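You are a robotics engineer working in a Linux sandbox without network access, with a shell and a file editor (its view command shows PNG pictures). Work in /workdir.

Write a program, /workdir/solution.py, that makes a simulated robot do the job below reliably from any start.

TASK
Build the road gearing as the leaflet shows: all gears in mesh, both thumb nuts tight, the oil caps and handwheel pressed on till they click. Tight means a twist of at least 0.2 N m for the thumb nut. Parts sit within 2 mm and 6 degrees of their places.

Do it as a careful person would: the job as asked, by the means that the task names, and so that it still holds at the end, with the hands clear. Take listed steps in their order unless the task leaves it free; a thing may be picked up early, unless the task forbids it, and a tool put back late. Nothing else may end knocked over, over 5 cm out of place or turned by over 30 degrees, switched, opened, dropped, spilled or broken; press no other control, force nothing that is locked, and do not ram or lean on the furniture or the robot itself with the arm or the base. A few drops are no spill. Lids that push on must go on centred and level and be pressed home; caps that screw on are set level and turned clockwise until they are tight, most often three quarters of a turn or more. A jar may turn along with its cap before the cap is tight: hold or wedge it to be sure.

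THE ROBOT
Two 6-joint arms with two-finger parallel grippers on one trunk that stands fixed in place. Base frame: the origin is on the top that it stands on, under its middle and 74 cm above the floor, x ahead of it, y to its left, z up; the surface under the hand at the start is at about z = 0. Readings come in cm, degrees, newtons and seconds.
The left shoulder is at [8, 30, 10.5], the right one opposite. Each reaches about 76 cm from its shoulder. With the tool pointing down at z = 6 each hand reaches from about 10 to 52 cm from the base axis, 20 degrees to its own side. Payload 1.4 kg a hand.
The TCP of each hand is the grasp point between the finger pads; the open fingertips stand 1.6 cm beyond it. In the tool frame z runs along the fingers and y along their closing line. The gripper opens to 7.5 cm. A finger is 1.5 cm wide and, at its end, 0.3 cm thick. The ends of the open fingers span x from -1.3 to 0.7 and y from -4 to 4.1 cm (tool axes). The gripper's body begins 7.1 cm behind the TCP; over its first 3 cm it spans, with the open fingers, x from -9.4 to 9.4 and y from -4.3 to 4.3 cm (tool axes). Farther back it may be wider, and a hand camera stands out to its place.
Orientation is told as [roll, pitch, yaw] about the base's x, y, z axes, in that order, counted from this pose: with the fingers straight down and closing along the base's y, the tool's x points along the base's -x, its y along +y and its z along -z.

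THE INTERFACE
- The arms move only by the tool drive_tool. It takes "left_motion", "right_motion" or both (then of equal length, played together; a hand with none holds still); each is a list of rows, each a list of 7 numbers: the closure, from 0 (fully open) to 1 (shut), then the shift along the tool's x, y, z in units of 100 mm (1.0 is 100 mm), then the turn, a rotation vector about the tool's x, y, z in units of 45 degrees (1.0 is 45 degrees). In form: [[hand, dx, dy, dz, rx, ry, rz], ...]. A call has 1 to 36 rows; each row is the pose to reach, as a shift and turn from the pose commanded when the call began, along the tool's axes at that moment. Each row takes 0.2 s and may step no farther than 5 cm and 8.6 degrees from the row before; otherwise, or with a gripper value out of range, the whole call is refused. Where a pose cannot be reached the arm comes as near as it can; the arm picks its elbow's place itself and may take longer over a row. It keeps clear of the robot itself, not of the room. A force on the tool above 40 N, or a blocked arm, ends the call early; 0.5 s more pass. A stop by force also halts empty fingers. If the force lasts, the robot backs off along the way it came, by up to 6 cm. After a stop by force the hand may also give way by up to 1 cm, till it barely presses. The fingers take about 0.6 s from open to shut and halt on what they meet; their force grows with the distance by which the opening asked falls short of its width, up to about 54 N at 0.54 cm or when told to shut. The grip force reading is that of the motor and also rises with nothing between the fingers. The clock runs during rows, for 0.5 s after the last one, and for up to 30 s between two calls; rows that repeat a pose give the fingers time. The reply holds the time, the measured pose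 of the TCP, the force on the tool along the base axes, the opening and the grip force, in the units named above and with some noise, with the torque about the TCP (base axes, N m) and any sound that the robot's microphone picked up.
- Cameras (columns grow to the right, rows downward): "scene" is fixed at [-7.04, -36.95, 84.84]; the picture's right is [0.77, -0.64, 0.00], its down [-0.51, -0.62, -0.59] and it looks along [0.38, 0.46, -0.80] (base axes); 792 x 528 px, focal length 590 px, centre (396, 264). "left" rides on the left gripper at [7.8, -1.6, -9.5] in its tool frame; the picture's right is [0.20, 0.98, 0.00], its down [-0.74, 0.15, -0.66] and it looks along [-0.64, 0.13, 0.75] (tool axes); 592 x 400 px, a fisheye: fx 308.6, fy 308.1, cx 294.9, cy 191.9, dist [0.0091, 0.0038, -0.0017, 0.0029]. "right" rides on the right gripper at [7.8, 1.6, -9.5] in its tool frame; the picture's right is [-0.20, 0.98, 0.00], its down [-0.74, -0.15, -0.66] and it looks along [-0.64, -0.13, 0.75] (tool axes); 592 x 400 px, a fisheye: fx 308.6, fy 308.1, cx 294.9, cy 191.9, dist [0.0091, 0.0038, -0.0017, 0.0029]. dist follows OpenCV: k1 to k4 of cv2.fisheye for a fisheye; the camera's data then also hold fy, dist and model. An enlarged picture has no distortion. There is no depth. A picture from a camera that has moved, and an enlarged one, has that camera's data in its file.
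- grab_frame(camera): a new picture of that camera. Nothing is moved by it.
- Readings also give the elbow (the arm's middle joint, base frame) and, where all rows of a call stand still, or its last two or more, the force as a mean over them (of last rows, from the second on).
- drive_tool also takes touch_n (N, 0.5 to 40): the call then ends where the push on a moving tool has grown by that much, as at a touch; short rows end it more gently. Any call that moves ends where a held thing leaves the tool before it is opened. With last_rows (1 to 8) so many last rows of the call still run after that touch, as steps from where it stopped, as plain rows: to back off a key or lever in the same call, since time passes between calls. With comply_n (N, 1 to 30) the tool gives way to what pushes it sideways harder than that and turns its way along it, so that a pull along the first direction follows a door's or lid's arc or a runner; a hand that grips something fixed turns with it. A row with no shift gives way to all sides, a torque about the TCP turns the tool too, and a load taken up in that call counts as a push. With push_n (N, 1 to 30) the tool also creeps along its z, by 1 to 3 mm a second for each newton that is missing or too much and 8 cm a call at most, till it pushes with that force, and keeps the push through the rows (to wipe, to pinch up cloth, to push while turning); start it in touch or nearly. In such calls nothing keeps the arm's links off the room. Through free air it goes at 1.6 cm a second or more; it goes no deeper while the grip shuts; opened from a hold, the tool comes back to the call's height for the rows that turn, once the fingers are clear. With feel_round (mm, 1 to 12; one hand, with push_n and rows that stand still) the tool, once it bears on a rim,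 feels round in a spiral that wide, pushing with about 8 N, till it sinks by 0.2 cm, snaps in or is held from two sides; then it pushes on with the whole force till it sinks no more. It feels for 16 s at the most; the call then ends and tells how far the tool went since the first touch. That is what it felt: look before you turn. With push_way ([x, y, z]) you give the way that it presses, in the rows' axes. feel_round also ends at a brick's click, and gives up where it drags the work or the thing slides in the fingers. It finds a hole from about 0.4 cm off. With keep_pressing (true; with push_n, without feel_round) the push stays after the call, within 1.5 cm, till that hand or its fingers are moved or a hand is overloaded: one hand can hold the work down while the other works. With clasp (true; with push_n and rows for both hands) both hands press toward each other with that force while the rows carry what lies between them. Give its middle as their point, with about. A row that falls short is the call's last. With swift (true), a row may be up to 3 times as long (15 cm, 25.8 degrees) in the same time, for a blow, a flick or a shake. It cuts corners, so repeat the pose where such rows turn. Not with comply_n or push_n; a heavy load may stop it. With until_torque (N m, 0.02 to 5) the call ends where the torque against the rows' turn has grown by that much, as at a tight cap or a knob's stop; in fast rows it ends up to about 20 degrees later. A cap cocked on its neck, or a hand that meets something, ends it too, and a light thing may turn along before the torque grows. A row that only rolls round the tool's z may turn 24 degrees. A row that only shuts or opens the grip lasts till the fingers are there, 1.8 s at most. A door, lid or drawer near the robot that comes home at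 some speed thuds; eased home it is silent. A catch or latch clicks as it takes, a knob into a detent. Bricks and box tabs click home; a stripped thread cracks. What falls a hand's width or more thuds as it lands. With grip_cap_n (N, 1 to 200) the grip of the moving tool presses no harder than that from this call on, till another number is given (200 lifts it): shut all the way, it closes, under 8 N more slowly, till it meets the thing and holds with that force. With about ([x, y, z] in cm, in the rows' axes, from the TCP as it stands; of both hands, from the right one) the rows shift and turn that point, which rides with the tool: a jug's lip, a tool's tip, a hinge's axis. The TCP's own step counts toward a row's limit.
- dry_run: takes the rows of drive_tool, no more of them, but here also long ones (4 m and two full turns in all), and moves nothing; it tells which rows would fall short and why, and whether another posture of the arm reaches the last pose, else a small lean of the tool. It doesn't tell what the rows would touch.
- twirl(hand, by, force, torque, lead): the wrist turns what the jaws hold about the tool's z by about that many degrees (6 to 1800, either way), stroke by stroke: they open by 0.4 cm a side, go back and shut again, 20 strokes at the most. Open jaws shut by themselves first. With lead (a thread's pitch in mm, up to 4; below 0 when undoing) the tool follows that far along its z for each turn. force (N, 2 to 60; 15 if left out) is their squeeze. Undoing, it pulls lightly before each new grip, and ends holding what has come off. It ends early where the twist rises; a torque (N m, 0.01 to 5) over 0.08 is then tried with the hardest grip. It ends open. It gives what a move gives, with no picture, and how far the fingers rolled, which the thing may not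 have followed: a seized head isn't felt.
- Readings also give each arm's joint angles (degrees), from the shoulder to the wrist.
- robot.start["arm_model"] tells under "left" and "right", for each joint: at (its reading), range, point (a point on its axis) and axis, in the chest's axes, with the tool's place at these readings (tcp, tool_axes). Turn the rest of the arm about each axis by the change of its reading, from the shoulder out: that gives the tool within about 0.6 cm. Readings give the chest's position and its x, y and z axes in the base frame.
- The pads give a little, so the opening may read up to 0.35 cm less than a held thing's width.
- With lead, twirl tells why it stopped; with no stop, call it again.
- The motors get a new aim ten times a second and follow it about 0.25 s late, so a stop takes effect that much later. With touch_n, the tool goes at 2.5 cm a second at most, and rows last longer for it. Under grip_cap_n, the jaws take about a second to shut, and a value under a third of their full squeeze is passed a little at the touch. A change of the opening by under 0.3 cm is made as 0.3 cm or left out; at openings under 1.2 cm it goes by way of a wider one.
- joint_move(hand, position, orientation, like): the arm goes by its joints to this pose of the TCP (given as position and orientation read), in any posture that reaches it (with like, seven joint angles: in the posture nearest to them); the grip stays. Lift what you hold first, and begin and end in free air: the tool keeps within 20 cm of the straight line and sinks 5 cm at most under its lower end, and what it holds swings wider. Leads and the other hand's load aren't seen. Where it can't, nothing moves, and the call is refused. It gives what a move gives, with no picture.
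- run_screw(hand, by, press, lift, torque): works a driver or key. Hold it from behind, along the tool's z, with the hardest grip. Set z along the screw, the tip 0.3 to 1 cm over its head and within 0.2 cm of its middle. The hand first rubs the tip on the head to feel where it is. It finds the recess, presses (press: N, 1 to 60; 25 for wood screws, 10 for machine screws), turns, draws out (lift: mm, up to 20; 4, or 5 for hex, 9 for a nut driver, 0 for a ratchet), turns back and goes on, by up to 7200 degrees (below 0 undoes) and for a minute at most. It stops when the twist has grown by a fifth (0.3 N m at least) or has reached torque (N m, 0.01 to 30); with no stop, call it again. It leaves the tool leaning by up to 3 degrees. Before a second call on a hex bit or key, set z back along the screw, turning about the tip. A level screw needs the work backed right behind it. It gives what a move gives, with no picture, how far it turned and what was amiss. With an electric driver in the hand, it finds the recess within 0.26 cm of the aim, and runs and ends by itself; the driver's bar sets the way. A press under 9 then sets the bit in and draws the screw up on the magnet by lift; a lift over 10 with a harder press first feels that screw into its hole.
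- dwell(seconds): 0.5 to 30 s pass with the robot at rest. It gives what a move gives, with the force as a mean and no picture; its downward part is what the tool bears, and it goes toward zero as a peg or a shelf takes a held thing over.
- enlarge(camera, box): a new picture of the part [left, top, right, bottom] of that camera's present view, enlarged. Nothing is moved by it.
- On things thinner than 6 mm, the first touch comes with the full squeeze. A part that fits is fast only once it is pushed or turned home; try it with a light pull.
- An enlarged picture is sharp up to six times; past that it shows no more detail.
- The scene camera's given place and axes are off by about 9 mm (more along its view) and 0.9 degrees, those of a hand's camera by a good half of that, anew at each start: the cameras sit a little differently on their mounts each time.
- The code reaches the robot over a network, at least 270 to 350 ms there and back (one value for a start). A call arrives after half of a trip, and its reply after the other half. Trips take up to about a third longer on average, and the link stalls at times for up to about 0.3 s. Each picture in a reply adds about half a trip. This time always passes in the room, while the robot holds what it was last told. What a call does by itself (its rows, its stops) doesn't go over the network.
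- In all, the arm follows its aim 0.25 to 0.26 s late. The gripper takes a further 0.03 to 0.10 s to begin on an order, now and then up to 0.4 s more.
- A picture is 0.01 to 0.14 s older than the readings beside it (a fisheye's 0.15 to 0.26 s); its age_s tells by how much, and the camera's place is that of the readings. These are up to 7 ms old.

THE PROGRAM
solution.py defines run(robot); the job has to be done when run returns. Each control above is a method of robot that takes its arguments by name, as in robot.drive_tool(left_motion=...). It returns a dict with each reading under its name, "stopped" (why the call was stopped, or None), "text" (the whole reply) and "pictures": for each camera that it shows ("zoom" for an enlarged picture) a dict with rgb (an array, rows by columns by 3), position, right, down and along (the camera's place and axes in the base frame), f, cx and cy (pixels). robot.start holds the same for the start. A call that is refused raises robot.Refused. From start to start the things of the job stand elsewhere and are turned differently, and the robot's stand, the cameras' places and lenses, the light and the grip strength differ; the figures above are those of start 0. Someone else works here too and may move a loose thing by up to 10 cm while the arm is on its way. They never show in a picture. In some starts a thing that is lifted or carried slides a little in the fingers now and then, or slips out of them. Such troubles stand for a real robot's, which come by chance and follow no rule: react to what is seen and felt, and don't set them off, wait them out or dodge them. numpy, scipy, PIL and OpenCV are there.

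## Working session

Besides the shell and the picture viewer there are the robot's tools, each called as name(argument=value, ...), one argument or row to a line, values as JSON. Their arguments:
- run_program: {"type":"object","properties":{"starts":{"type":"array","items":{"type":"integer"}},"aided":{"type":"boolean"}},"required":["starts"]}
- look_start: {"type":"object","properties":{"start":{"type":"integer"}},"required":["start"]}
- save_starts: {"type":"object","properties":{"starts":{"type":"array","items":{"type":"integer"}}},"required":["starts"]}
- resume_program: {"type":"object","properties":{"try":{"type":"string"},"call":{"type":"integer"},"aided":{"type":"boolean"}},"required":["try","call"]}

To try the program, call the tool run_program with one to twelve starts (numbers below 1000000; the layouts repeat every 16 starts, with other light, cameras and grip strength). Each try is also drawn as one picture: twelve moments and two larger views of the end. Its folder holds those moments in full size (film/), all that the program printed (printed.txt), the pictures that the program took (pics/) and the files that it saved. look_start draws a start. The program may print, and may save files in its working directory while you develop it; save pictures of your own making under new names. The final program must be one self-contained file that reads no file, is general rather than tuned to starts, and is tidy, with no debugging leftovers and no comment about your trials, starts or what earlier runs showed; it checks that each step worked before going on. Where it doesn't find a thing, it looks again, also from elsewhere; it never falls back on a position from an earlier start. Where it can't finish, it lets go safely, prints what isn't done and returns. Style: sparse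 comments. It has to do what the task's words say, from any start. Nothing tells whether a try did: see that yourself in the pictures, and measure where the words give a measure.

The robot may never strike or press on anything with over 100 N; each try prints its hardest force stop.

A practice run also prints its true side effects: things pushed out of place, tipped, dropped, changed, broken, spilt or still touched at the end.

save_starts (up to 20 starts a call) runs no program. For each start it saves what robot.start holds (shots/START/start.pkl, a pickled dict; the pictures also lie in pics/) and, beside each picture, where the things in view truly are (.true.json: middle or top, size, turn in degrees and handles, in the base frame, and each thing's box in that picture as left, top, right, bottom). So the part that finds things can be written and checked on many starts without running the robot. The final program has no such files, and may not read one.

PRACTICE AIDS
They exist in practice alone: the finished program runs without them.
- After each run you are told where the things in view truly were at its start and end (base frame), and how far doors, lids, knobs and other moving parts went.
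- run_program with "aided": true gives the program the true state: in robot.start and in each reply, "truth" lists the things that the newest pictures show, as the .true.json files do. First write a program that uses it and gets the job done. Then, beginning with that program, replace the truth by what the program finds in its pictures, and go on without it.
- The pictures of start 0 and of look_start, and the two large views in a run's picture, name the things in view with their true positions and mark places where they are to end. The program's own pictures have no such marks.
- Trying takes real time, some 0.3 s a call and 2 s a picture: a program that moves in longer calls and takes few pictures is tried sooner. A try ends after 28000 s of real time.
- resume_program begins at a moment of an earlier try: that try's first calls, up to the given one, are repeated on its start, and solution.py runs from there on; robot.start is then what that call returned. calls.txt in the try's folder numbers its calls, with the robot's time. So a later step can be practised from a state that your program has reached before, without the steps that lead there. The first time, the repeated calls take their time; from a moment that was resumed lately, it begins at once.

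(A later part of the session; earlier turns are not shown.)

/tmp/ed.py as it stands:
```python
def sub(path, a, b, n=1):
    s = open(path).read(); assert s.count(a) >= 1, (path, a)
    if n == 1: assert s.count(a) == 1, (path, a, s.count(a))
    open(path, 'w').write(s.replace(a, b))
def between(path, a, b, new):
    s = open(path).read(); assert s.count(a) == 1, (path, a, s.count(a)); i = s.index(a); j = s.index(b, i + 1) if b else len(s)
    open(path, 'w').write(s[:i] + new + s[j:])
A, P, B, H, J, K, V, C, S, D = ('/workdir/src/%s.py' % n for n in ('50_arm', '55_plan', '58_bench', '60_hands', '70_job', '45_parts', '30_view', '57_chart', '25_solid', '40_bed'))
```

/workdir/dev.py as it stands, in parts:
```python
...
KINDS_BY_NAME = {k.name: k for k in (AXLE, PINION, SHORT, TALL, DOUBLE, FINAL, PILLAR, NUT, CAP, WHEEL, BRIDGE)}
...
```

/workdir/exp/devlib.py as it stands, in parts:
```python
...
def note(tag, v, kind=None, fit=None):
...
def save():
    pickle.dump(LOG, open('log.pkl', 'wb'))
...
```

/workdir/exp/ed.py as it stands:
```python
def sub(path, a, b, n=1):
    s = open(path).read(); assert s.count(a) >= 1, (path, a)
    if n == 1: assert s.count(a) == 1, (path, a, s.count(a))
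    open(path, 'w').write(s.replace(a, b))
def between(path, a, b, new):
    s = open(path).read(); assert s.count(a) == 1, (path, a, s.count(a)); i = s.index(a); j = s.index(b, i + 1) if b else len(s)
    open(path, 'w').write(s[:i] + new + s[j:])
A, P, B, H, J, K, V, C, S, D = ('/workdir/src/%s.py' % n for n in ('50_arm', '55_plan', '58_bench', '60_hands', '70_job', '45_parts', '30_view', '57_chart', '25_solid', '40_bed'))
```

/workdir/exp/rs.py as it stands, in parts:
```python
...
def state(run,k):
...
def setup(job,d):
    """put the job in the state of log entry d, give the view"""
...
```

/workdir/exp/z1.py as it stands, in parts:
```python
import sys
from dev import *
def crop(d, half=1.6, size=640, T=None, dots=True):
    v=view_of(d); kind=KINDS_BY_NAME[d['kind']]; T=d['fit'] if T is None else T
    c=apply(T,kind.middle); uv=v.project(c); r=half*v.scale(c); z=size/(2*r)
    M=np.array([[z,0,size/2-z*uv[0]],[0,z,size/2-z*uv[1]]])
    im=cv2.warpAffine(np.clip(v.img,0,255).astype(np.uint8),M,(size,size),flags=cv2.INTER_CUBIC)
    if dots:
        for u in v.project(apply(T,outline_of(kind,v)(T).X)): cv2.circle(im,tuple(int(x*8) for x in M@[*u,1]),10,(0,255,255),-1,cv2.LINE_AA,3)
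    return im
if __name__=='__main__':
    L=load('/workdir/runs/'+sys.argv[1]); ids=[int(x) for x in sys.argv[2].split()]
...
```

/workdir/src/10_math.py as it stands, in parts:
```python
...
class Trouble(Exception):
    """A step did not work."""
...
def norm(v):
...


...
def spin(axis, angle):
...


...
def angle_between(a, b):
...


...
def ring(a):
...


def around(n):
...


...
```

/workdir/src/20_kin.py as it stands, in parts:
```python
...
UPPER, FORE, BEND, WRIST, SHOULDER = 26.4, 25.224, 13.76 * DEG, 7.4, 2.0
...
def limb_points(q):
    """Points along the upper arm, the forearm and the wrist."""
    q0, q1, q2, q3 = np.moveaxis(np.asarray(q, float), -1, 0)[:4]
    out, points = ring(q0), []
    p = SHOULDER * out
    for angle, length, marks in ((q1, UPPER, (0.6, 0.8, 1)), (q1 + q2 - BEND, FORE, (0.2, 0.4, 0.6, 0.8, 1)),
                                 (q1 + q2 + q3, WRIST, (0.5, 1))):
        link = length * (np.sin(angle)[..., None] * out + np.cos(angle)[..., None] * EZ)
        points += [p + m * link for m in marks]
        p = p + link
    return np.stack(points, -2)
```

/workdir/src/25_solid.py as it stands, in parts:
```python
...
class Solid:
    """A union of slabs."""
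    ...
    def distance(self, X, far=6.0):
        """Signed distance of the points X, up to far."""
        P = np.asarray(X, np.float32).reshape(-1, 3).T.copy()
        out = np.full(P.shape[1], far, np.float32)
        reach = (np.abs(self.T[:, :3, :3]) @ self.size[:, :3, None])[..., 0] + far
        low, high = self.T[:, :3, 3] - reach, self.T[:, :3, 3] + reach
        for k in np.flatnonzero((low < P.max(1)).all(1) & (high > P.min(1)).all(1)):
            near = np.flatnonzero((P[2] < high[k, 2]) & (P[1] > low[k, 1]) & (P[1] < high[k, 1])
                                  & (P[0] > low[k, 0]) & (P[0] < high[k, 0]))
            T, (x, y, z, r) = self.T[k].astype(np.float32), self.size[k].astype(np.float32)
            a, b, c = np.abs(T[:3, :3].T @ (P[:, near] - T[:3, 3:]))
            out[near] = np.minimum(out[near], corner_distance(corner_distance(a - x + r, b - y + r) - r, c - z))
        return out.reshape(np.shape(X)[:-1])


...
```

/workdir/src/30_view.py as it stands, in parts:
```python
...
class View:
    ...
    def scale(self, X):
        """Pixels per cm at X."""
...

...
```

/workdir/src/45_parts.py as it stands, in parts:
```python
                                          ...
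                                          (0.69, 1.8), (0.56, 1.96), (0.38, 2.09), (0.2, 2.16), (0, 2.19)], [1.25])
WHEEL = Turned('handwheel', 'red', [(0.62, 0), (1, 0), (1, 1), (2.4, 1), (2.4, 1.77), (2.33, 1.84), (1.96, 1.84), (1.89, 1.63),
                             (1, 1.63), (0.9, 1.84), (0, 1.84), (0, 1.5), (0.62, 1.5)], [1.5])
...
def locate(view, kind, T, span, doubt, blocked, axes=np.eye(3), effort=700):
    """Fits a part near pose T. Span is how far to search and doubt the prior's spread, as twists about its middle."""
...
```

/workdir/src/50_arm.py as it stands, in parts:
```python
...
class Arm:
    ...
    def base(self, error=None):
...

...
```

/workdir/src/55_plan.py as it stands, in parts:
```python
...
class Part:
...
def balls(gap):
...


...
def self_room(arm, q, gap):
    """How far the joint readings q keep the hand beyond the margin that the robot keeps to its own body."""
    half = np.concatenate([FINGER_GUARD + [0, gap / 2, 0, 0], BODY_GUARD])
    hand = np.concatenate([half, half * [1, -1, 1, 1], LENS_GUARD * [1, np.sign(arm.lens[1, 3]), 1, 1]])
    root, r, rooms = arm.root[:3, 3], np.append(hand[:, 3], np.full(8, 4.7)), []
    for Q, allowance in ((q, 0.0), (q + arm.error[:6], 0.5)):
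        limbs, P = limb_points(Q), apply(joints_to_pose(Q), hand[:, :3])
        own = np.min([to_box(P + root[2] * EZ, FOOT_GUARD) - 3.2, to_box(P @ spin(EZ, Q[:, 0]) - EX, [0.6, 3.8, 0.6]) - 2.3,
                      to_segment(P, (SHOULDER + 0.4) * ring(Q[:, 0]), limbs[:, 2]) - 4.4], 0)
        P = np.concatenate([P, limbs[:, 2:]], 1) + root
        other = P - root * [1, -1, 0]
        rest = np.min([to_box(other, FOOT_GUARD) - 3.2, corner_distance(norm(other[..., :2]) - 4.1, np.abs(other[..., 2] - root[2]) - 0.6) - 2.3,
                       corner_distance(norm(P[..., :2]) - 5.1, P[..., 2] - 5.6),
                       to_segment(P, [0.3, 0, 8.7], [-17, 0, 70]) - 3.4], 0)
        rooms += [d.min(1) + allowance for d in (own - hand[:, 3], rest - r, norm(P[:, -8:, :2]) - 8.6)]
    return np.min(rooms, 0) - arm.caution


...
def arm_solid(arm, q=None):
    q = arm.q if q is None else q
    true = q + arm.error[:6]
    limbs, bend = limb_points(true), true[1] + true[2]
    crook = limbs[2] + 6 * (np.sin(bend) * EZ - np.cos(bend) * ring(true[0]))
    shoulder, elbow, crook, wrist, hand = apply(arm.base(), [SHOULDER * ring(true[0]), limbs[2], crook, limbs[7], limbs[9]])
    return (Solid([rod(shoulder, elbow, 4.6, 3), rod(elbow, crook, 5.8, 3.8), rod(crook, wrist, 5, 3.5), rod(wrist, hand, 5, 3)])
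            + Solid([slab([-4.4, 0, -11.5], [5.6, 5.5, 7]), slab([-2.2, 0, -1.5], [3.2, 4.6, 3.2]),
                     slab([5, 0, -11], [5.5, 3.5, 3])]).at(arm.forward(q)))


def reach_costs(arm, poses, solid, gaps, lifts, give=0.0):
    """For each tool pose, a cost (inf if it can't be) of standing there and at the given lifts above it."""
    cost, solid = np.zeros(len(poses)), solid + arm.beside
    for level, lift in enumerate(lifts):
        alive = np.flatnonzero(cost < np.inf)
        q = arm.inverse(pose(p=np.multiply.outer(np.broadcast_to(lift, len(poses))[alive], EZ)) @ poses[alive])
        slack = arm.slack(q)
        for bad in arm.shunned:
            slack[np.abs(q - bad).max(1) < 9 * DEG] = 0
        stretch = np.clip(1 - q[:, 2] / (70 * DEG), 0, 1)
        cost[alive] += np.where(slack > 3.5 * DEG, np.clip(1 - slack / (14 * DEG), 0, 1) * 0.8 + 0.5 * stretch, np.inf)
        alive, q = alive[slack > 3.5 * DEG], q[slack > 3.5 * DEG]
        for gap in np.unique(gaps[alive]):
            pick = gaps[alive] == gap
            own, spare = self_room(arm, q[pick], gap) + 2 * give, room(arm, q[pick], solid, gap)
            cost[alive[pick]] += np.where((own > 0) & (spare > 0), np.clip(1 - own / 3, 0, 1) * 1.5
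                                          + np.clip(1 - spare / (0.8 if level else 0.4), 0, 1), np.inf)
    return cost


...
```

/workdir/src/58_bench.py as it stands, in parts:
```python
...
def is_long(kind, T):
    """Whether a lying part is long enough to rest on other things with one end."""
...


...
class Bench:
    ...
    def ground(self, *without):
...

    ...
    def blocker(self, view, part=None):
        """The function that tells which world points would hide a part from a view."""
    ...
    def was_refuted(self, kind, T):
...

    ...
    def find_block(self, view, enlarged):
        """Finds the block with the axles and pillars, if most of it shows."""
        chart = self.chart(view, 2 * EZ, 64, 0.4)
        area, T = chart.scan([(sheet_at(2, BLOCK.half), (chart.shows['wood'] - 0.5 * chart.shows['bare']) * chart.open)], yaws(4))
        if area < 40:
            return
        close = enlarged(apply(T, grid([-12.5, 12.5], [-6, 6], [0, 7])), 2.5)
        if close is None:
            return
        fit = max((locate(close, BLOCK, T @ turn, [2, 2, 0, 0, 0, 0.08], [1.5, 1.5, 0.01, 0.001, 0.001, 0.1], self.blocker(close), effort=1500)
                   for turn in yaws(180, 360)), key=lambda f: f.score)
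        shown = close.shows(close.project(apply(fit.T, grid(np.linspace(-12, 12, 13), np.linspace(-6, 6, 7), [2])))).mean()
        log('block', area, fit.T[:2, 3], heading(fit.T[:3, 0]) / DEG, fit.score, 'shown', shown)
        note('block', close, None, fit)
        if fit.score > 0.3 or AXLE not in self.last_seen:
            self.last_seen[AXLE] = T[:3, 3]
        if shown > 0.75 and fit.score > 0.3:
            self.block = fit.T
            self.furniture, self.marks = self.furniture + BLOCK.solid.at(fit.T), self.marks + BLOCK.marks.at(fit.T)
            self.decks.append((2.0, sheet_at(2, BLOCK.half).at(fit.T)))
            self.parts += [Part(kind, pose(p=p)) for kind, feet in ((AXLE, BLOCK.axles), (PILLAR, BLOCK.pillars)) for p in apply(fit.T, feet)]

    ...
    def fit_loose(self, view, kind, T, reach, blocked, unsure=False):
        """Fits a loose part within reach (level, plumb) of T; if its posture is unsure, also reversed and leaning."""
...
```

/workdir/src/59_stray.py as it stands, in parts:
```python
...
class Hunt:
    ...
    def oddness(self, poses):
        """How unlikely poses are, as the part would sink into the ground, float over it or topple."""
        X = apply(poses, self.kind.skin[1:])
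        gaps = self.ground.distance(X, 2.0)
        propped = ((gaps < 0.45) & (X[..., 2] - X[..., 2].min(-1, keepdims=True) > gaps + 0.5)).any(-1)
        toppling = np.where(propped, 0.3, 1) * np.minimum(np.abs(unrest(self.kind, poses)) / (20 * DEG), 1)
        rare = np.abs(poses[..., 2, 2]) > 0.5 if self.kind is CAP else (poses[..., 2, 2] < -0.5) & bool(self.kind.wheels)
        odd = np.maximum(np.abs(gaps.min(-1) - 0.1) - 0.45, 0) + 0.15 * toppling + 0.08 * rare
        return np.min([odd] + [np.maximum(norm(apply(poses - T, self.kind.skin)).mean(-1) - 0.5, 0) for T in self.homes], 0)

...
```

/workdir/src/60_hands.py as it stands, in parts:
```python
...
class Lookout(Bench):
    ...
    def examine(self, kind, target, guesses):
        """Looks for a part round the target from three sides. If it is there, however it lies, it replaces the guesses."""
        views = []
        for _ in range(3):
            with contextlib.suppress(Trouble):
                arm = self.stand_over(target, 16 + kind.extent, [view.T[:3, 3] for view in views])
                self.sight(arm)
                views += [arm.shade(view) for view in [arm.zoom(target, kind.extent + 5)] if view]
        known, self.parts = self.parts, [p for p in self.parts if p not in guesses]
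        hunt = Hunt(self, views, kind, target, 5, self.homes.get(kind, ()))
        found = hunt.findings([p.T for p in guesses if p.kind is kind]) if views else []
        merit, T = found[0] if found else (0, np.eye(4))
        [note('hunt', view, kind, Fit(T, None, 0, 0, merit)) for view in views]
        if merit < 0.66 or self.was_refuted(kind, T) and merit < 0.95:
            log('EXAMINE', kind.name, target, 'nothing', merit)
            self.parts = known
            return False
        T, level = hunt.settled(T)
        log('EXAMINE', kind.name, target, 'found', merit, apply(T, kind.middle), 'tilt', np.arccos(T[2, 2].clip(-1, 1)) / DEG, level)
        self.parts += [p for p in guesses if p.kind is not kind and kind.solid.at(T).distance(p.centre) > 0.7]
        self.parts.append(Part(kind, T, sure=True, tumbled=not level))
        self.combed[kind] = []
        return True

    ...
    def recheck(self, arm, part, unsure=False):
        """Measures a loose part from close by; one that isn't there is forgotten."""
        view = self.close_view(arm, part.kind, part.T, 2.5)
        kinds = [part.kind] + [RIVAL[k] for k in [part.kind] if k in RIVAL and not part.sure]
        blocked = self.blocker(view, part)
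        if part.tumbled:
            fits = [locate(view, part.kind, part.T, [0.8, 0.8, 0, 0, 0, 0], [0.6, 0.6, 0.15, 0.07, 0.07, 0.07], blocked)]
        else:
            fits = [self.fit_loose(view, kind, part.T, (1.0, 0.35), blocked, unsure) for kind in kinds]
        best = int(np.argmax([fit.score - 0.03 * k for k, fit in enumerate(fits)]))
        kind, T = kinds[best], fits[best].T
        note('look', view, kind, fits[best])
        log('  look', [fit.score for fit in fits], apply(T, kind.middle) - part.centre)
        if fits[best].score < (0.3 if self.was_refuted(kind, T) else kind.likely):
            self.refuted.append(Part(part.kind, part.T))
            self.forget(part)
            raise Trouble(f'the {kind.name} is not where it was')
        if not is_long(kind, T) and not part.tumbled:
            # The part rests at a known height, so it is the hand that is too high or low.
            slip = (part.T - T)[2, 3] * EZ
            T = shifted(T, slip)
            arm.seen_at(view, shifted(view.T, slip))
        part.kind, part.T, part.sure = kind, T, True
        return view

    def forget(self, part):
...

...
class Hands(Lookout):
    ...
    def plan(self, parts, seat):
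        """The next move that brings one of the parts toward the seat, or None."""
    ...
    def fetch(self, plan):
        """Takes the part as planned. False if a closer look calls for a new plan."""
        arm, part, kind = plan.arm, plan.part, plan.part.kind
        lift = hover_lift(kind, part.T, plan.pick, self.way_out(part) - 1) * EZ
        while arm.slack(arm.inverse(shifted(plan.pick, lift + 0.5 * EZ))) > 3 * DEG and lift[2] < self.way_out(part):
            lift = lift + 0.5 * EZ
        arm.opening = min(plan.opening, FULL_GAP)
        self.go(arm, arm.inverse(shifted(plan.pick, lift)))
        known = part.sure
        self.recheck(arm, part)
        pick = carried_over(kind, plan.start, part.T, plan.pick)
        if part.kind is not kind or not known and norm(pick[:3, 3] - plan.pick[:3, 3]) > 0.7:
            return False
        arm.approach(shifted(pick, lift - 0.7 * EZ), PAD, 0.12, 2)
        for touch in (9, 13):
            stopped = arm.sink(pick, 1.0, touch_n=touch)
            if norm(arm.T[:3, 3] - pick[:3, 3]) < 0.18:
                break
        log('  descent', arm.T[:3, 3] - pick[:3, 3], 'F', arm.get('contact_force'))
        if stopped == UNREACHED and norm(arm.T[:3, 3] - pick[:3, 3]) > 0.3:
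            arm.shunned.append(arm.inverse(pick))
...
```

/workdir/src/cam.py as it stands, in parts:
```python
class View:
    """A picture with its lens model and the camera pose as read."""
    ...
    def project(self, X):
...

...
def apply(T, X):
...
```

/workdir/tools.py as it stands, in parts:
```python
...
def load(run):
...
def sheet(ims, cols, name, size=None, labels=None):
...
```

View /workdir/v/a.png

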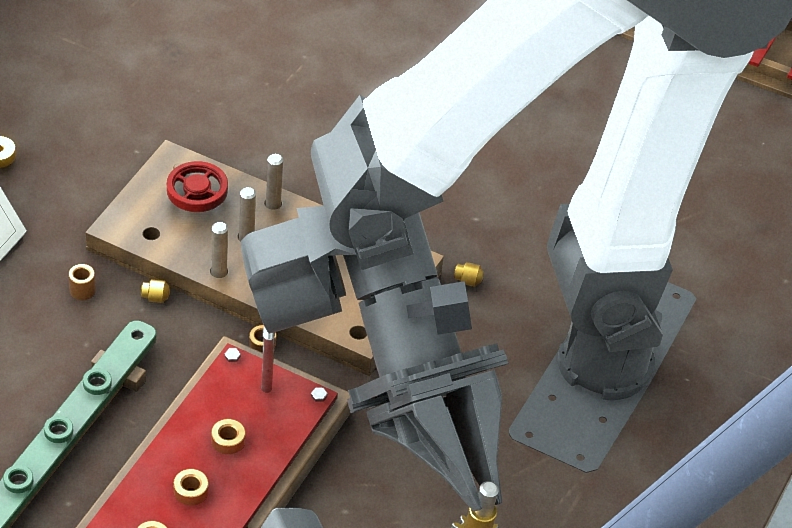

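```bash
cd /workdir; cat > exp/g2.py <<'EOF'
from rs import *
import json
from PIL import Image
job=state('025_start14',0); arm=job.arms[1]
j=json.load(open('/workdir/runs/027_start14/pics/189_zoom.json')); 
pic=dict(j, rgb=np.array(Image.open('/workdir/runs/027_start14/pics/189_zoom.png').convert('RGB')))
v=View(pic); v.T=job.scene.T
arm.reply=dict(arm.reply, right_position=[8.05,-8.91,9.95], right_orientation=[-7.1,58.5,-45.7])
q=arm.q+arm.error[:6]; limbs=apply(arm.base(),limb_points(q)); W=limbs[9]
R=arm.base()[:3,:3]@spin(EZ,q[0])@spin(EY,q[1]+q[2]+q[3]-np.pi)
im=v.img.astype(np.uint8).copy()
def dots(X,c):
    for u in v.project(np.array(X)): cv2.circle(im,tuple(int(x) for x in u),2,c,-1)
for s,c in ((4,(255,0,0)),(9.6,(0,255,0))):
    dots([W+R@[s,3.1*np.cos(a),3.1*np.sin(a)] for a in around(40)],c)
for p in limbs: dots([p],(255,255,0))
for p in limbs[5:]:
    cv2.circle(im,tuple(int(x) for x in v.project(p)),int(5.5*v.scale(p)),(255,255,0),1)
h=balls(1.1); P=apply(arm.T,h[:,:3])
for p,r in zip(P,h[:,3]): cv2.circle(im,tuple(int(x) for x in v.project(p)),int(r*v.scale(p)),(0,255,255),1)
dots([[0,STUD_Y[1],STUD_TOP]],(255,0,255))
Image.fromarray(cv2.resize(im[50:,150:],None,fx=1.7,fy=1.7)).save('/workdir/v/a.png')
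import pickle
m=pickle.load(open('/workdir/runs/025_start14/start.pkl','rb'))['arm_model']['right']
print(m['point'],m['axis'],m['at'])
EOF
./py exp/g2.py
```

```text
[[6.0, -30.0, -4.09], [8.0, -29.98, 0.0], [8.0, -29.98, 0.0], [19.81, -29.91, 23.61], [44.93, -29.75, 25.93], [48.68, -29.73, 18.42], [44.63, -29.74, 15.0]] [[0.0, 0.0, 1.0], [-0.0063, 1.0, 0.0], [0.0, 0.0, 0.0], [-0.0063, 1.0, 0.0], [-0.0063, 1.0, 0.0], [-0.9996, -0.0063, 0.0267], [-0.0268, 0.0045, -0.9996]] [0.36, 26.57, 0.0, 71.93, 83.03, 89.73, 0.47]
```

View /workdir/v/a.png

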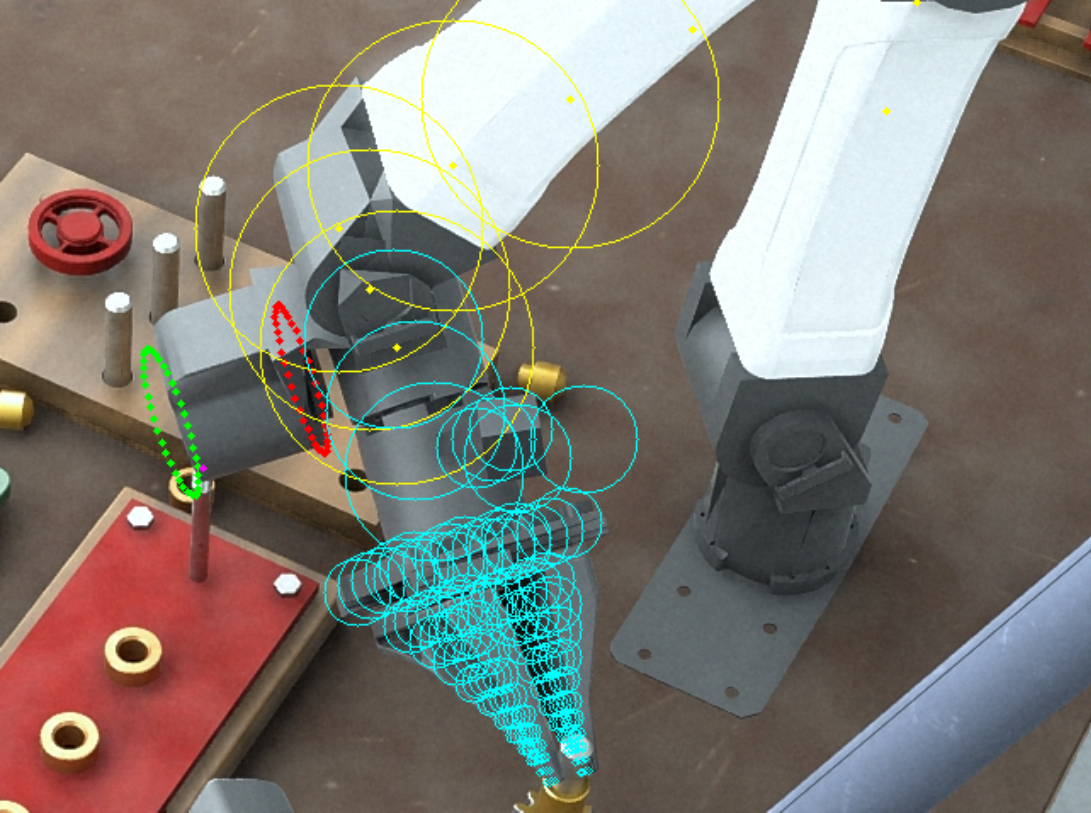

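```bash
cd /workdir; f=runs/025_start15/log.txt; n=$(grep -n "DROP handwheel" $f | cut -d: -f1); tail -n +$n $f | grep -vE "^ +(bed|sight|guess|found|bridge)|sight$|hunt$" | cut -c1-150 | head -90
```

```text
DROP handwheel row 12 share 0.59 at [9.2, -3.53, 11.11]
TROUBLE the handwheel slipped out of the fingers  ['advance:2506', 'insert:2532', 'go:1775', 'travel:959', 'follow:950', 'play:945', 'drive:2862']
   #622 explore
EXAMINE handwheel [6.85, -8.18, 1.81] found 1.24 [6.74, -8.08, 1.3] tilt 31.42 False
MOUNT handwheel 8.14 right cost 0.66 from [6.74, -8.08, 1.3] to [0.0, 8.14, 9.3] slant [7.42, 24.0] t 3490.3
   #630 look
  look [0.46] [-0.23, -0.21, -0.26]
  descent [0.03, 0.06, 0.03] F [1.9, 0.7, -0.7]
  gap 4.7 of 4.8 force 26.5 [-1.0, 0.2, 0.4]
   #632 hold
  hold 0.4 foot [-0.04, 0.03, 0.02] turn [-0.15, 0.06, 0.07]
  at [[0.03, -0.04, 0.01]]
  lower [0.04, 0.12, 0.05] F [-0.4, 1.0, 1.2] M [-0.04, 0.02, -0.02]
   #634 hold
  hold 0.39 foot [-0.01, 0.0, 0.01] turn [-0.02, 0.0, 0.01]
   #636 placed
  placed [0.24, 0.13, 0.01] tilt 0.06 0.45
PRESS handwheel left 2.94 t 3543.1
  lean 4 [1.53, -1.55, -0.02] [1.4, -2.4, 6.6] False
   #639 placed
  placed [-0.25, 0.08, -0.33] tilt 0.45 0.07
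   #641 placed
  placed [0.0, 0.0, 0.02] tilt 0.72 0.05
TROUBLE the handwheel is not in its place  ['press:2732', 'confirm:2604']
   #642 explore
EXAMINE handwheel [0.0, 8.14, 10.7] nothing 0.27
EXAMINE handwheel [23.11, 5.15, 0.49] found 0.96 [25.39, 5.3, 1.94] tilt 56.02 False
MOUNT handwheel 8.14 left cost 3.0 from [25.39, 5.3, 1.94] to [0.0, 8.14, 9.3] slant [32.02, 24.0] t 3625.8
   #658 look
  look [0.5] [0.12, 0.23, -0.07]
  descent [-0.15, 0.05, 0.09] F [-0.2, -0.2, 1.8]
  gap 4.68 of 4.8 force 26.5 [-1.1, -0.9, 1.9]
   #660 hold
  hold 0.49 foot [0.2, -0.02, -0.02] turn [0.69, 2.15, 0.29]
  at [[0.03, 0.0, -0.12]]
  lower [0.14, -0.03, 0.13] F [-0.7, -0.5, 2.5] M [0.02, 0.06, 0.0]
   #662 hold
  hold 0.48 foot [-0.11, -0.01, 0.14] turn [0.0, -1.0, 0.0]
   #664 placed
  placed [0.19, -0.12, -0.38] tilt 3.8 0.41
PRESS handwheel left 2.94 t 3686.8
  lean 4 [1.58, -1.66, -0.12] [2.2, -2.0, 4.5] False
   #667 placed
  placed [0.0, -0.01, -0.03] tilt 0.73 0.05
   #669 placed
  placed [0.21, -0.11, 0.76] tilt 1.44 0.05
TROUBLE the handwheel is not in its place  ['press:2732', 'confirm:2604']
   #670 explore
EXAMINE handwheel [9.47, 3.61, 0.95] found 1.45 [9.64, 3.79, 0.92] tilt 0.0 True
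MOUNT handwheel 8.14 left cost 0.3 from [9.64, 3.79, 0.92] to [0.0, 8.14, 9.3] slant [12.0, 12.0] t 3741.8
   #678 look
  look [0.31] [-0.17, 0.1, 0.01]
TROUBLE the handwheel is not where it was  ['advance:2503', 'fetch:2893', 'fetch:2291', 'recheck:2004']
   #679 explore
EXAMINE handwheel [9.44, 3.71, 0.94] found 1.42 [9.66, 3.74, 0.92] tilt 0.0 True
MOUNT handwheel 8.14 left cost 0.3 from [9.66, 3.74, 0.92] to [0.0, 8.14, 9.3] slant [12.0, 12.0] t 3779.1
   #687 look
  look [0.3] [-0.14, 0.13, -0.04]
  descent [-0.01, -0.04, 0.18] F [0.0, 0.2, 0.7]
  gap 4.63 of 4.8 force 26.4 [1.4, -0.5, 2.3]
   #689 hold
  hold 0.27 foot [-0.79, -0.01, 0.42] turn [0.11, -16.89, -0.01]
TROUBLE the handwheel has shifted too far in the fingers  ['advance:2506', 'insert:2539']
   #690 hold
  hold 0.25 foot [-0.09, 0.03, -0.26] turn [-0.01, -2.07, 0.0]
  stopped: stopped in row 3 (left hand): the held thing left the tool; the commanded pose is now the measured one [0.1, -1.6, -0.2]
TROUBLE the handwheel slipped out of the fingers  ['put_away:2419', 'set_down:2409', 'approach:988', 'move:972', 'trace:968', 'follow:950', 'play:945'
   #691 explore
EXAMINE handwheel [-14.37, 1.46, 0.89] found 1.68 [-14.28, 1.47, 0.92] tilt 0.0 True
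MOUNT handwheel 8.14 left cost 0.3 from [-14.28, 1.47, 0.92] to [0.0, 8.14, 9.3] slant [12.0, 12.0] t 3862.0
   #699 look
  look [0.57] [-0.04, -0.07, -0.05]
  descent [0.02, -0.08, 0.02] F [0.7, -0.4, 0.2]
  gap 4.69 of 4.8 force 26.8 [0.0, -1.0, 1.4]
   #701 hold
  hold 0.53 foot [-0.16, -0.02, 0.06] turn [0.19, -0.33, -0.04]
  at [[0.07, 0.1, -0.04]]
  at [[-0.09, -0.04, -0.08]]
  lower [-0.02, 0.01, 0.23] F [0.5, 0.4, 2.2] M [0.03, 0.05, 0.0]
   #704 hold
  hold 0.52 foot [-0.03, 0.01, 0.19] turn [-0.11, -3.27, 0.02]
   #706 placed
  placed [0.03, 0.04, -0.09] tilt 0.46 0.59
PRESS handwheel left 2.94 t 3930.1
  lean 4 [0.06, 0.06, 0.02] [1.3, -0.6, 7.0] False
  lean 8 [0.04, 0.02, 0.0] [0.0, 1.6, 10.5] False
  lean 12 [0.15, 0.13, 0.0] [-1.0, 0.1, 14.7] False
   HEARD snap call 1799
  lean 16 [0.1, 0.2, -0.13] [-0.1, -0.3, 18.8] True
   #709 placed
```

```bash
cd /workdir; ./py exp/z1.py 025_start15 "628 630 636 656 658 664 676 678 699" 3.2 330
```

```text
(no output)
```

View /workdir/v/a.png

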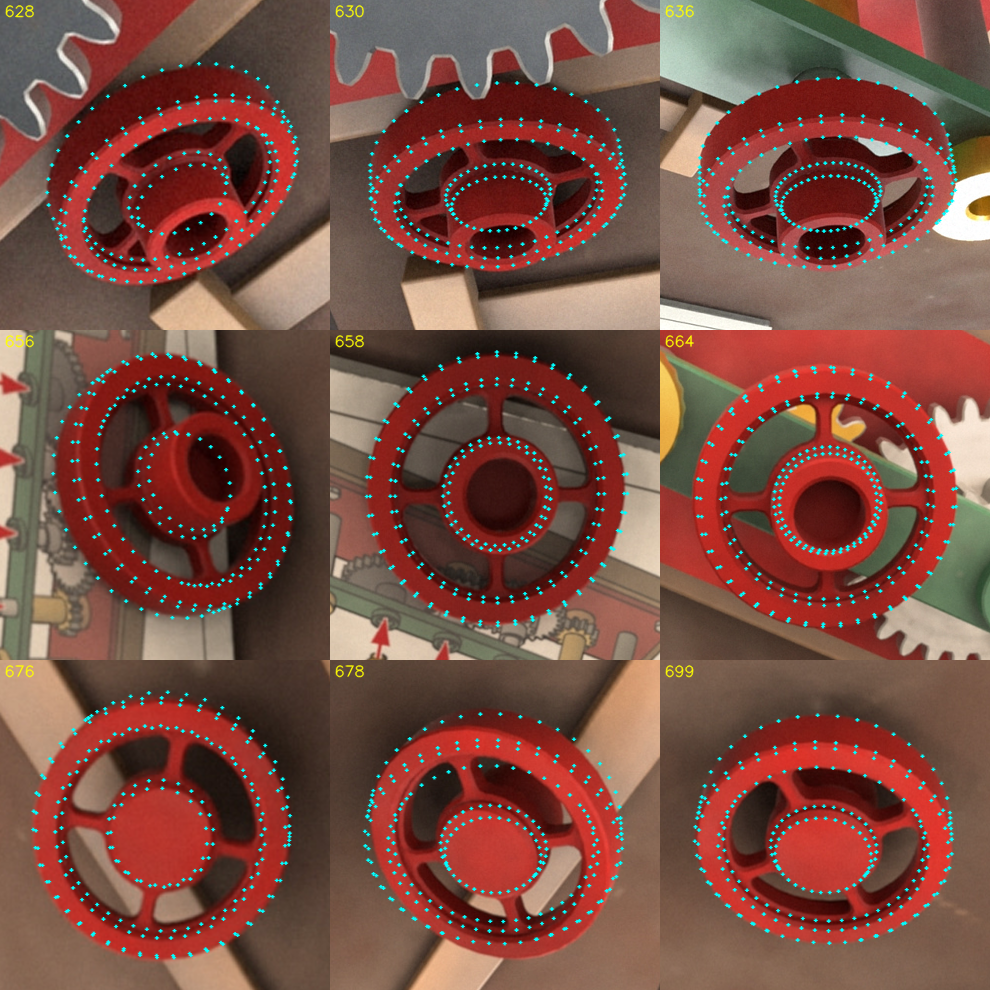

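```bash
cd /workdir; for r in 025_start15 025_start1 025_start11; do grep -B3 "not where it was" runs/$r/log.txt | grep -E "#|look \[|TROUBLE" | cut -c1-60 | paste -sd' ' | sed 's/TROUBLE/\n &/g' | cut -c1-170; done; grep -B32 "pillar does not go on" runs/025_start15/log.txt | grep -vE "^ +(bed|sight|guess|found|bridge)|sight$" | cut -c1-120
```

```text
   #100 look   look [0.31] [0.3, -0.34, 0.07] 
 TROUBLE the pinion shaft is not where it was  ['advance:2503    #320 look   look [0.16, 0.09] [0.42, 0.74, -0.2] 
 TROUBLE the short spacer is not where it was  ['advance:2503    #327 look   look [0.01, 0.01] [0.01, 0.0, -0.01] 
 TROUBLE the tall spacer is not where it was  ['advance:2503'    #678 look   look [0.31] [-0.17, 0.1, 0.01] 
 TROUBLE the handwheel is not where it was  ['advance:2503',    look [0.57] [-0.01, -0.1, -0.06]    #712 look   look [0.15] [0.68, 1.13, -0.17] 
 TROUBLE the oil cap is not where it was  ['advance:2496', 'i
   #98 look   look [0.35] [-0.08, -0.51, -0.02] 
 TROUBLE the stub axle is not where it was  ['advance:2503', 

  at [[-0.03, 0.03, 0.0]]
  touch [0.07, 0.03, -0.02] [0.4, 0.2, 1.7]
  peck [0.07, 0.02, -0.1] [0.7, -0.8, 3.5]
   #414 hold
  hold 0.62 foot [0.0, 0.0, 0.0] turn [0.0, -0.02, 0.0]
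  at [[0.14, 0.04, 0.1]]
  at [[-0.02, -0.01, -0.15]]
  touch [-0.01, 0.04, -0.06] [-0.5, 0.1, 0.3]
  peck [-0.05, 0.02, -0.11] [-0.4, 0.7, 3.4]
   #418 hold
  hold 0.62 foot [0.01, 0.0, 0.0] turn [0.01, 0.03, 0.02]
  at [[-0.04, 0.01, -0.04]]
  touch [0.01, -0.05, -0.15] [-0.4, 1.7, 1.3]
  peck [0.0, 0.0, -0.24] [0.8, 1.2, 2.4]
TROUBLE the pillar does not go on  ['advance:2506', 'insert:2547']
```

```bash
cd /workdir; grep -n -E "MOUNT pillar|RELAY pillar" runs/025_start15/log.txt | cut -c1-150; grep -B130 "pillar does not go on" runs/025_start15/log.txt | grep -E "#.* (hold|look)|  hold|look \[|peck" | cut -c1-90 | paste -sd' ' | sed 's/#/\n#/g' | cut -c1-150; ./py exp/z1.py 025_start15 "100 320 712 414 418" 5 420
```

```text
857:MOUNT pillar 12.46 right cost 1.08 from [3.01, -28.93, 4.6] to [0.0, 12.46, 2.6] slant [24.0, 24.0] t 1691.2
864:MOUNT pillar 12.46 right cost 1.08 from [3.0, -21.93, 4.6] to [0.0, 12.46, 2.6] slant [24.0, 24.0] t 1717.6
897:RELAY pillar 12.46 right cost 8.38 from [18.43, -3.73, 0.8] to [-8.01, 0.33, 0.8] slant [6.0, 6.0] t 1760.1
910:MOUNT pillar 12.46 left cost 4.29 from [-10.0, 1.76, 0.82] to [0.0, 12.46, 2.6] slant [23.65, 66.0] t 1807.0
1048:MOUNT pillar 12.46 left cost 4.37 from [-12.92, 8.27, 0.8] to [0.0, 12.46, 2.6] slant [23.98, 66.0] t 2049.5
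1351:MOUNT pillar -12.66 right cost 0.35 from [3.02, -29.14, 4.56] to [0.0, -12.66, 2.6] slant [11.62, 12.0] t 2516.9
   
#385 look   look [0.61] [0.02, -0.14, -0.07]    
#387 hold   hold 0.62 foot [-0.1, 0.0, 0.01] turn [0.01, 0.14, 0.03]   peck [-0.07, 0.0, -0.14] [-0.8, 1.5, 2.3]    
#391 hold   hold 0.61 foot [-0.03, 0.02, -0.01] turn [-0.1, -0.56, -0.23]   peck [-0.05, 0.04, -0.1] [0.9, 0.4, 2.4]    
#395 hold   hold 0.62 foot [0.01, 0.0, -0.01] turn [-0.01, -0.02, -0.03]   peck [0.02, 0.03, -0.09] [1.0, -0.2, 3.1]    
#398 hold   hold 0.61 foot [0.0, 0.0, 0.0] turn [-0.02, -0.01, -0.04]   peck [0.02, -0.07, -0.13] [-0.3, 0.0, 3.0]    
#402 hold   hold 0.62 foot [0.0, 0.0, 0.0] turn [-0.01, 0.01, -0.03]   peck [-0.06, -0.01, -0.12] [-2.3, 0.8, 3.2]    
#405 hold   hold 0.61 foot [-0.02, 0.0, -0.03] turn [-0.02, -0.45, -0.04]   peck [0.08, -0.05, -0.07] [1.0, 0.0, 2.5]    
#408 hold   hold 0.61 foot [0.0, 0.0, 0.0] turn [0.0, 0.0, -0.01]   peck [-0.09, -0.08, -0.17] [-0.8, 2.3, 3.4]    
#411 hold   hold 0.59 foot [-0.01, 0.0, -0.02] turn [0.0, -0.26, 0.01]   peck [0.07, 0.02, -0.1] [0.7, -0.8, 3.5]    
#414 hold   hold 0.62 foot [0.0, 0.0, 0.0] turn [0.0, -0.02, 0.0]   peck [-0.05, 0.02, -0.11] [-0.4, 0.7, 3.4]    
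#418 hold   hold 0.62 foot [0.01, 0.0, 0.0] turn [0.01, 0.03, 0.02]   peck [0.0, 0.0, -0.24] [0.8, 1.2, 2.4]
```

View /workdir/v/a.png

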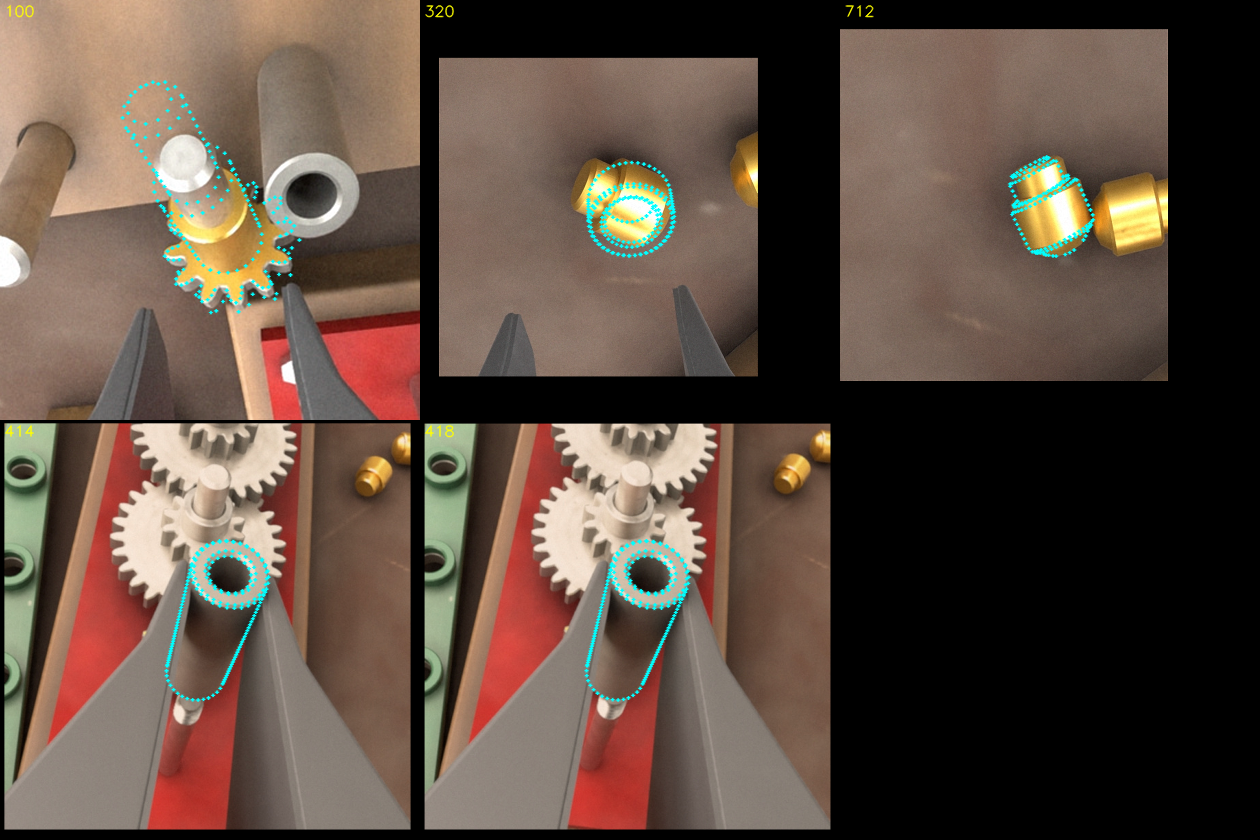

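```bash
cd /workdir; ./py - <<'EOF'
from ed import *
Y='/workdir/src/59_stray.py'; N='/workdir/src/20_kin.py'
sub(S,"(low < P.max(1)).all(1) & (high > P.min(1)).all(1)","(low < P.max(1, initial=-1e6)).all(1) & (high > P.min(1, initial=1e6)).all(1)")
sub(N,'''"""Points along the upper arm, the forearm and the wrist."""''','''"""Points along the upper arm, the forearm and the wrist, and in the motor that stands out from the wrist."""''')
sub(N,"    return np.stack(points, -2)","    motor = p + 6.3 * (np.sin(angle)[..., None] * EZ - np.cos(angle)[..., None] * out)\n    return np.stack(points + [motor], -2)")
sub(P,"np.full(8, 4.7)","np.full(9, 4.7)")
sub(P,"P[:, -8:, :2]","P[:, -9:, :2]")
sub(P,"""    shoulder, elbow, crook, wrist, hand = apply(arm.base(), [SHOULDER * ring(true[0]), limbs[2], crook, limbs[7], limbs[9]])
    return (Solid([rod(shoulder, elbow, 4.6, 3), rod(elbow, crook, 5.8, 3.8), rod(crook, wrist, 5, 3.5), rod(wrist, hand, 5, 3)])""",
"""    shoulder, crook, elbow, wrist, hand, motor = apply(arm.base(), [SHOULDER * ring(true[0]), crook, *limbs[[2, 7, 9, 10]]])
    return (Solid([rod(shoulder, elbow, 4.6, 3), rod(elbow, crook, 5.8, 3.8), rod(crook, wrist, 5, 3.5), rod(wrist, hand, 5, 3),
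                   rod(hand, motor, 3.8, 3.2)])""")
sub(P,"""        stretch = np.clip(1 - q[:, 2] / (70 * DEG), 0, 1)
        cost[alive] += np.where(slack > 3.5 * DEG, np.clip(1 - slack / (14 * DEG), 0, 1) * 0.8 + 0.5 * stretch, np.inf)""",
"""        strained = 0.5 * np.clip(1 - q[:, 2] / (70 * DEG), 0, 1) + np.clip(np.abs(q[:, 0]) / (25 * DEG) - 3.4, 0, 2)
        cost[alive] += np.where(slack > 3.5 * DEG, np.clip(1 - slack / (14 * DEG), 0, 1) * 0.8 + strained, np.inf)""")
sub(K,"[(0.62, 0), (1, 0), (1, 1), (2.4, 1), (2.4, 1.77)","[(0.62, 0), (1, 0), (1, 1.2), (1.89, 1.2), (1.96, 1), (2.4, 1), (2.4, 1.77)")
sub(Y,"""        odd = np.maximum(np.abs(gaps.min(-1) - 0.1) - 0.45, 0) + 0.15 * toppling + 0.08 * rare""",
"""        taken = self.ground.distance(apply(poses, self.kind.middle)) < -0.3
        odd = np.maximum(np.abs(gaps.min(-1) - 0.1) - 0.45, 0) + 0.15 * toppling + 0.08 * rare + taken""")
sub(H,"self.was_refuted(kind, T) and merit < 0.95","self.was_refuted(kind, T) and merit < 0.85")
between(H,"        blocked = self.blocker(view, part)\n        if part.tumbled:","        if not is_long(kind, T) and not part.tumbled:",
'''        blocked = self.blocker(view, part)
        fits = [self.fit_loose(view, kind, part.T, (1.0, 0.35), blocked, unsure) for kind in kinds]
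        best = int(np.argmax([fit.score - 0.03 * k for k, fit in enumerate(fits)]))
        kind, fit = kinds[best], fits[best]
        if kind is not BRIDGE and (part.tumbled or fit.score < 0.45):
            aslant = self.fit_tumbled(view, kind, part.T, blocked)
            log('  aslant', aslant.score, angle_between(aslant.T[:3, 2], part.T[:3, 2]) / DEG)
            if part.tumbled or aslant.score > max(fit.score + 0.12, 0.45):
                fit, part.tumbled = aslant, True
        T = fit.T
        note('look', view, kind, fit)
        log('  look', [fit.score for fit in fits], apply(T, kind.middle) - part.centre)
        if fit.score < (0.3 if self.was_refuted(kind, T) else kind.likely):
            self.refuted.append(Part(part.kind, part.T))
            self.forget(part)
            raise Trouble(f'the {kind.name} is not where it was')
''')
sub(H,"        part.kind, part.T, part.sure = kind, T, True\n","        part.kind, part.T, part.sure = kind, T, part.sure or not part.tumbled\n")
sub(H,"""        if part.kind is not kind or not known and norm(pick[:3, 3] - plan.pick[:3, 3]) > 0.7:
            return False""","""        if part.kind is not kind or part.tumbled != tumbled or not known and norm(pick[:3, 3] - plan.pick[:3, 3]) > 0.7:
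            return False""")
sub(H,"        known = part.sure\n","        known, tumbled = part.sure, part.tumbled\n")
open(B,'a').write('''    def fit_tumbled(self, view, kind, T, blocked):
        """Fits a loose part near T that may lean any way."""
        fits = [locate(view, kind, T, [0.8, 0.8, 0, span, span, span], [0.6, 0.6, 0.15, *[0.07 + span / 2] * 3], blocked, effort=effort)
                for span, effort in ((0, 700), (0.25, 5000))]
        return fits[fits[1].score > fits[0].score + 0.04]

''')
EOF
tail -12 src/58_bench.py | cut -c1-100; grep -n "def search" -A32 src/30_view.py; grep -n "def refine" -A40 src/30_view.py
```

```text
                span[4], doubt[2], doubt[4] = 0.2 * unsure, 0.3, 0.15
        if unsure and lies(kind, T) and not kind.two_ended:
            starts += [reversed_pose(kind, S) for S in starts]
        return max((locate(view, kind, S, span, doubt, blocked, axes) for S in starts), key=lambda f


    def fit_tumbled(self, view, kind, T, blocked):
        """Fits a loose part near T that may lean any way."""
        fits = [locate(view, kind, T, [0.8, 0.8, 0, span, span, span], [0.6, 0.6, 0.15, *[0.07 + spa
                for span, effort in ((0, 700), (0.25, 5000))]
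        return fits[fits[1].score > fits[0].score + 0.04]

183:def search(view, T, frame, c, span, count=500, roll=0.0, keep=4):
184-    """The pose where the contour fits best, within twists of up to span in frame and a roll about its own z."""
185-    F, size = inv(frame) @ T, view.scale(frame[:3, 3])
186-    lever = np.sqrt((norm(apply(F, c.X)) ** 2).mean())
187-    gain = size * np.array([1, 1, 1, lever, lever, lever, norm(c.X[:, :2]).mean()])
188-    seeds, span = np.zeros((1, 7)), np.append(span, roll)
189-    for _ in range(4):
190-        widths = np.sort(2 * span * gain)[::-1]
191-        step = max((widths[:n].prod() / (count / len(seeds))) ** (1 / n) for n in (1, 2, 3, 4))
192-        d = (seeds[:, None] + scatter(count // len(seeds)) * span).reshape(-1, 7)
193-        poses = frame @ twist(d[:, :6]) @ F @ pose(spin(EZ, d[:, 6]))
194-        scores = edge_scores(view, poses, c, max(0.45 * step, 1.0))
195-        best, span, seeds = poses[scores.argmax()], np.minimum(span, 1.1 * step / gain), []
196-        if step < max(2.5, 0.05 * size):
197-            break
198-        for _ in range(keep):
199-            seeds.append(d[scores.argmax()])
200-            scores = np.where((np.abs(d - seeds[-1]) <= span + 1e-9).all(1), -9, scores)
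201-        seeds = np.array(seeds)
202-    return best
203-
204-
135:def refine(view, T, frame, cov, contour, reaches, prior=None, noise=1.0):
136-    """Moves the body at world pose T till its edges meet the picture's; cov is of a twist in frame."""
137-    C, F = inv(view.T) @ frame, inv(frame) @ (T if prior is None else prior)
138-    d, info = untwist(inv(frame) @ T @ inv(F)), np.linalg.inv(cov)
139-    H, support, count = info, 0.0, 0
140-    for reach in reaches:
141-        M = C @ twist(d) @ F
142-        c = contour(view.T @ M)
143-        uv, n = image_normals(view, M, c)
144-        seen = view.shows(uv, reach / 2 + 2)
145-        if seen.sum() < 6:
146-            return Fit(T, cov, 0.0, 0)
147-        X, uv, n = c.X[seen], uv[seen], n[seen]
148-        offset, strength = trace(view, uv, n, reach, None if c.mix is None else c.mix[seen])
149-        found = uv + offset[:, None] * n
150-        weight = np.clip((strength - 1.0) / (strength + 3.0), 0, 1) * view.shows(found)
151-        if c.check:
152-            weight = weight * c.check(view, found, n, seen)
153-        width = max(0.22 * reach, 0.4)
154-        for _ in range(4):
155-            steps = d + np.vstack([np.zeros(6), 1e-4 * np.eye(6)])
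156-            e = ((view.pixels(apply(C @ twist(steps) @ F, X)) - found) * n).sum(-1)
157-            J, e = (e[1:] - e[0]).T / 1e-4, e[0]
158-            w = weight / (1 + (e / width) ** 2) ** 1.5 / max(noise, width) ** 2
159-            H = J.T @ (J * w[:, None]) + info
160-            d = d - np.linalg.solve(H, J.T @ (w * e) + info @ d)
161-        good = (weight > 0.2) & (np.abs(e) < max(0.45 * reach, 0.8))
162-        support, count = good.mean(), good.sum()
163-    return Fit(frame @ twist(d) @ F, np.linalg.inv(H), support, count)
164-
165-
166-def edge_scores(view, poses, c, sigma):
167-    """How well the contour lies on edges, for each of the similar world poses."""
168-    M = inv(view.T) @ poses
169-    _, n = image_normals(view, M[len(M) // 2], c)
170-    uv = view.pixels(apply(M, c.X))
171-    doubled = np.stack([n[:, 0] ** 2 - n[:, 1] ** 2, 2 * n[:, 0] * n[:, 1]], 1)
172-    value = (view.sample(uv, view.tensor(sigma)) * doubled).sum(-1)
173-    seen = view.shows(uv)
174-    return (value * seen).sum(1) / (seen.sum(1) + 0.15 * len(n) + 1)
175-
```

```bash
cd /workdir; ./py - <<'EOF'
from ed import *
sub(B,"key=lambda f: f.score)\n\n\n    def fit_tumbled","key=lambda f: f.score)\n\n    def fit_tumbled")
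s=open(B).read().rstrip('\n')+'\n\n\n'; open(B,'w').write(s)
EOF
cat > exp/g3.py <<'EOF'
from rs import *
import z1, time
ims=[];lab=[]
for run,ids in (('025_start14',[135]),('025_start15',[100,678,687,712,320,327,630]),('025_start1',[98])):
    job=state(run,0); L=load('/workdir/runs/'+run)
    for i in ids:
        d=L[i]; v=setup(job,d); kind=KINDS_BY_NAME[d['kind']]
        part=min((p for p in job.parts if not p.seat),key=lambda p:norm(p.centre-apply(d['fit'],kind.middle)))
        t=time.time(); b=job.blocker(v,part)
        f0=job.fit_loose(v,kind,part.T,(1.0,.35),b); f=job.fit_tumbled(v,kind,part.T,b)
        print(run,i,kind.name,round(f0.score,2),round(f.score,2),'turn',round(angle_between(f.T[:3,2],part.T[:3,2])/DEG),'dz',np.round(apply(f.T,kind.middle)-part.centre,2),round(time.time()-t,1))
        ims.append(z1.crop(d,kind.extent+1.5,330,f.T)); lab.append(str(i))
sheet(ims,3,'a',None,lab)
EOF
./py exp/g3.py
```

```text
025_start14 135 stub axle 0.18 0.59 turn 10 dz [-0.17 -0.22 -0.03] 0.3
025_start15 100 pinion shaft 0.3 0.58 turn 12 dz [0.19 0.05 0.02] 0.7
025_start15 678 handwheel 0.31 0.55 turn 20 dz [-0.01  0.06  0.06] 0.7
025_start15 687 handwheel 0.3 0.55 turn 19 dz [0.01 0.11 0.05] 0.7
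025_start15 712 oil cap 0.43 0.44 turn 2 dz [-0.14  0.06  0.13] 0.3
025_start15 320 short spacer 0.15 0.23 turn 21 dz [ 0.22  0.81 -0.08] 0.6
025_start15 327 tall spacer 0.0 -0.0 turn 1 dz [ 0.76 -0.7  -0.04] 0.6
025_start15 630 handwheel 0.47 0.46 turn 0 dz [-0.23 -0.21 -0.26] 0.7
025_start1 98 stub axle 0.35 0.43 turn 1 dz [-0.06 -0.38  0.15] 0.2
```

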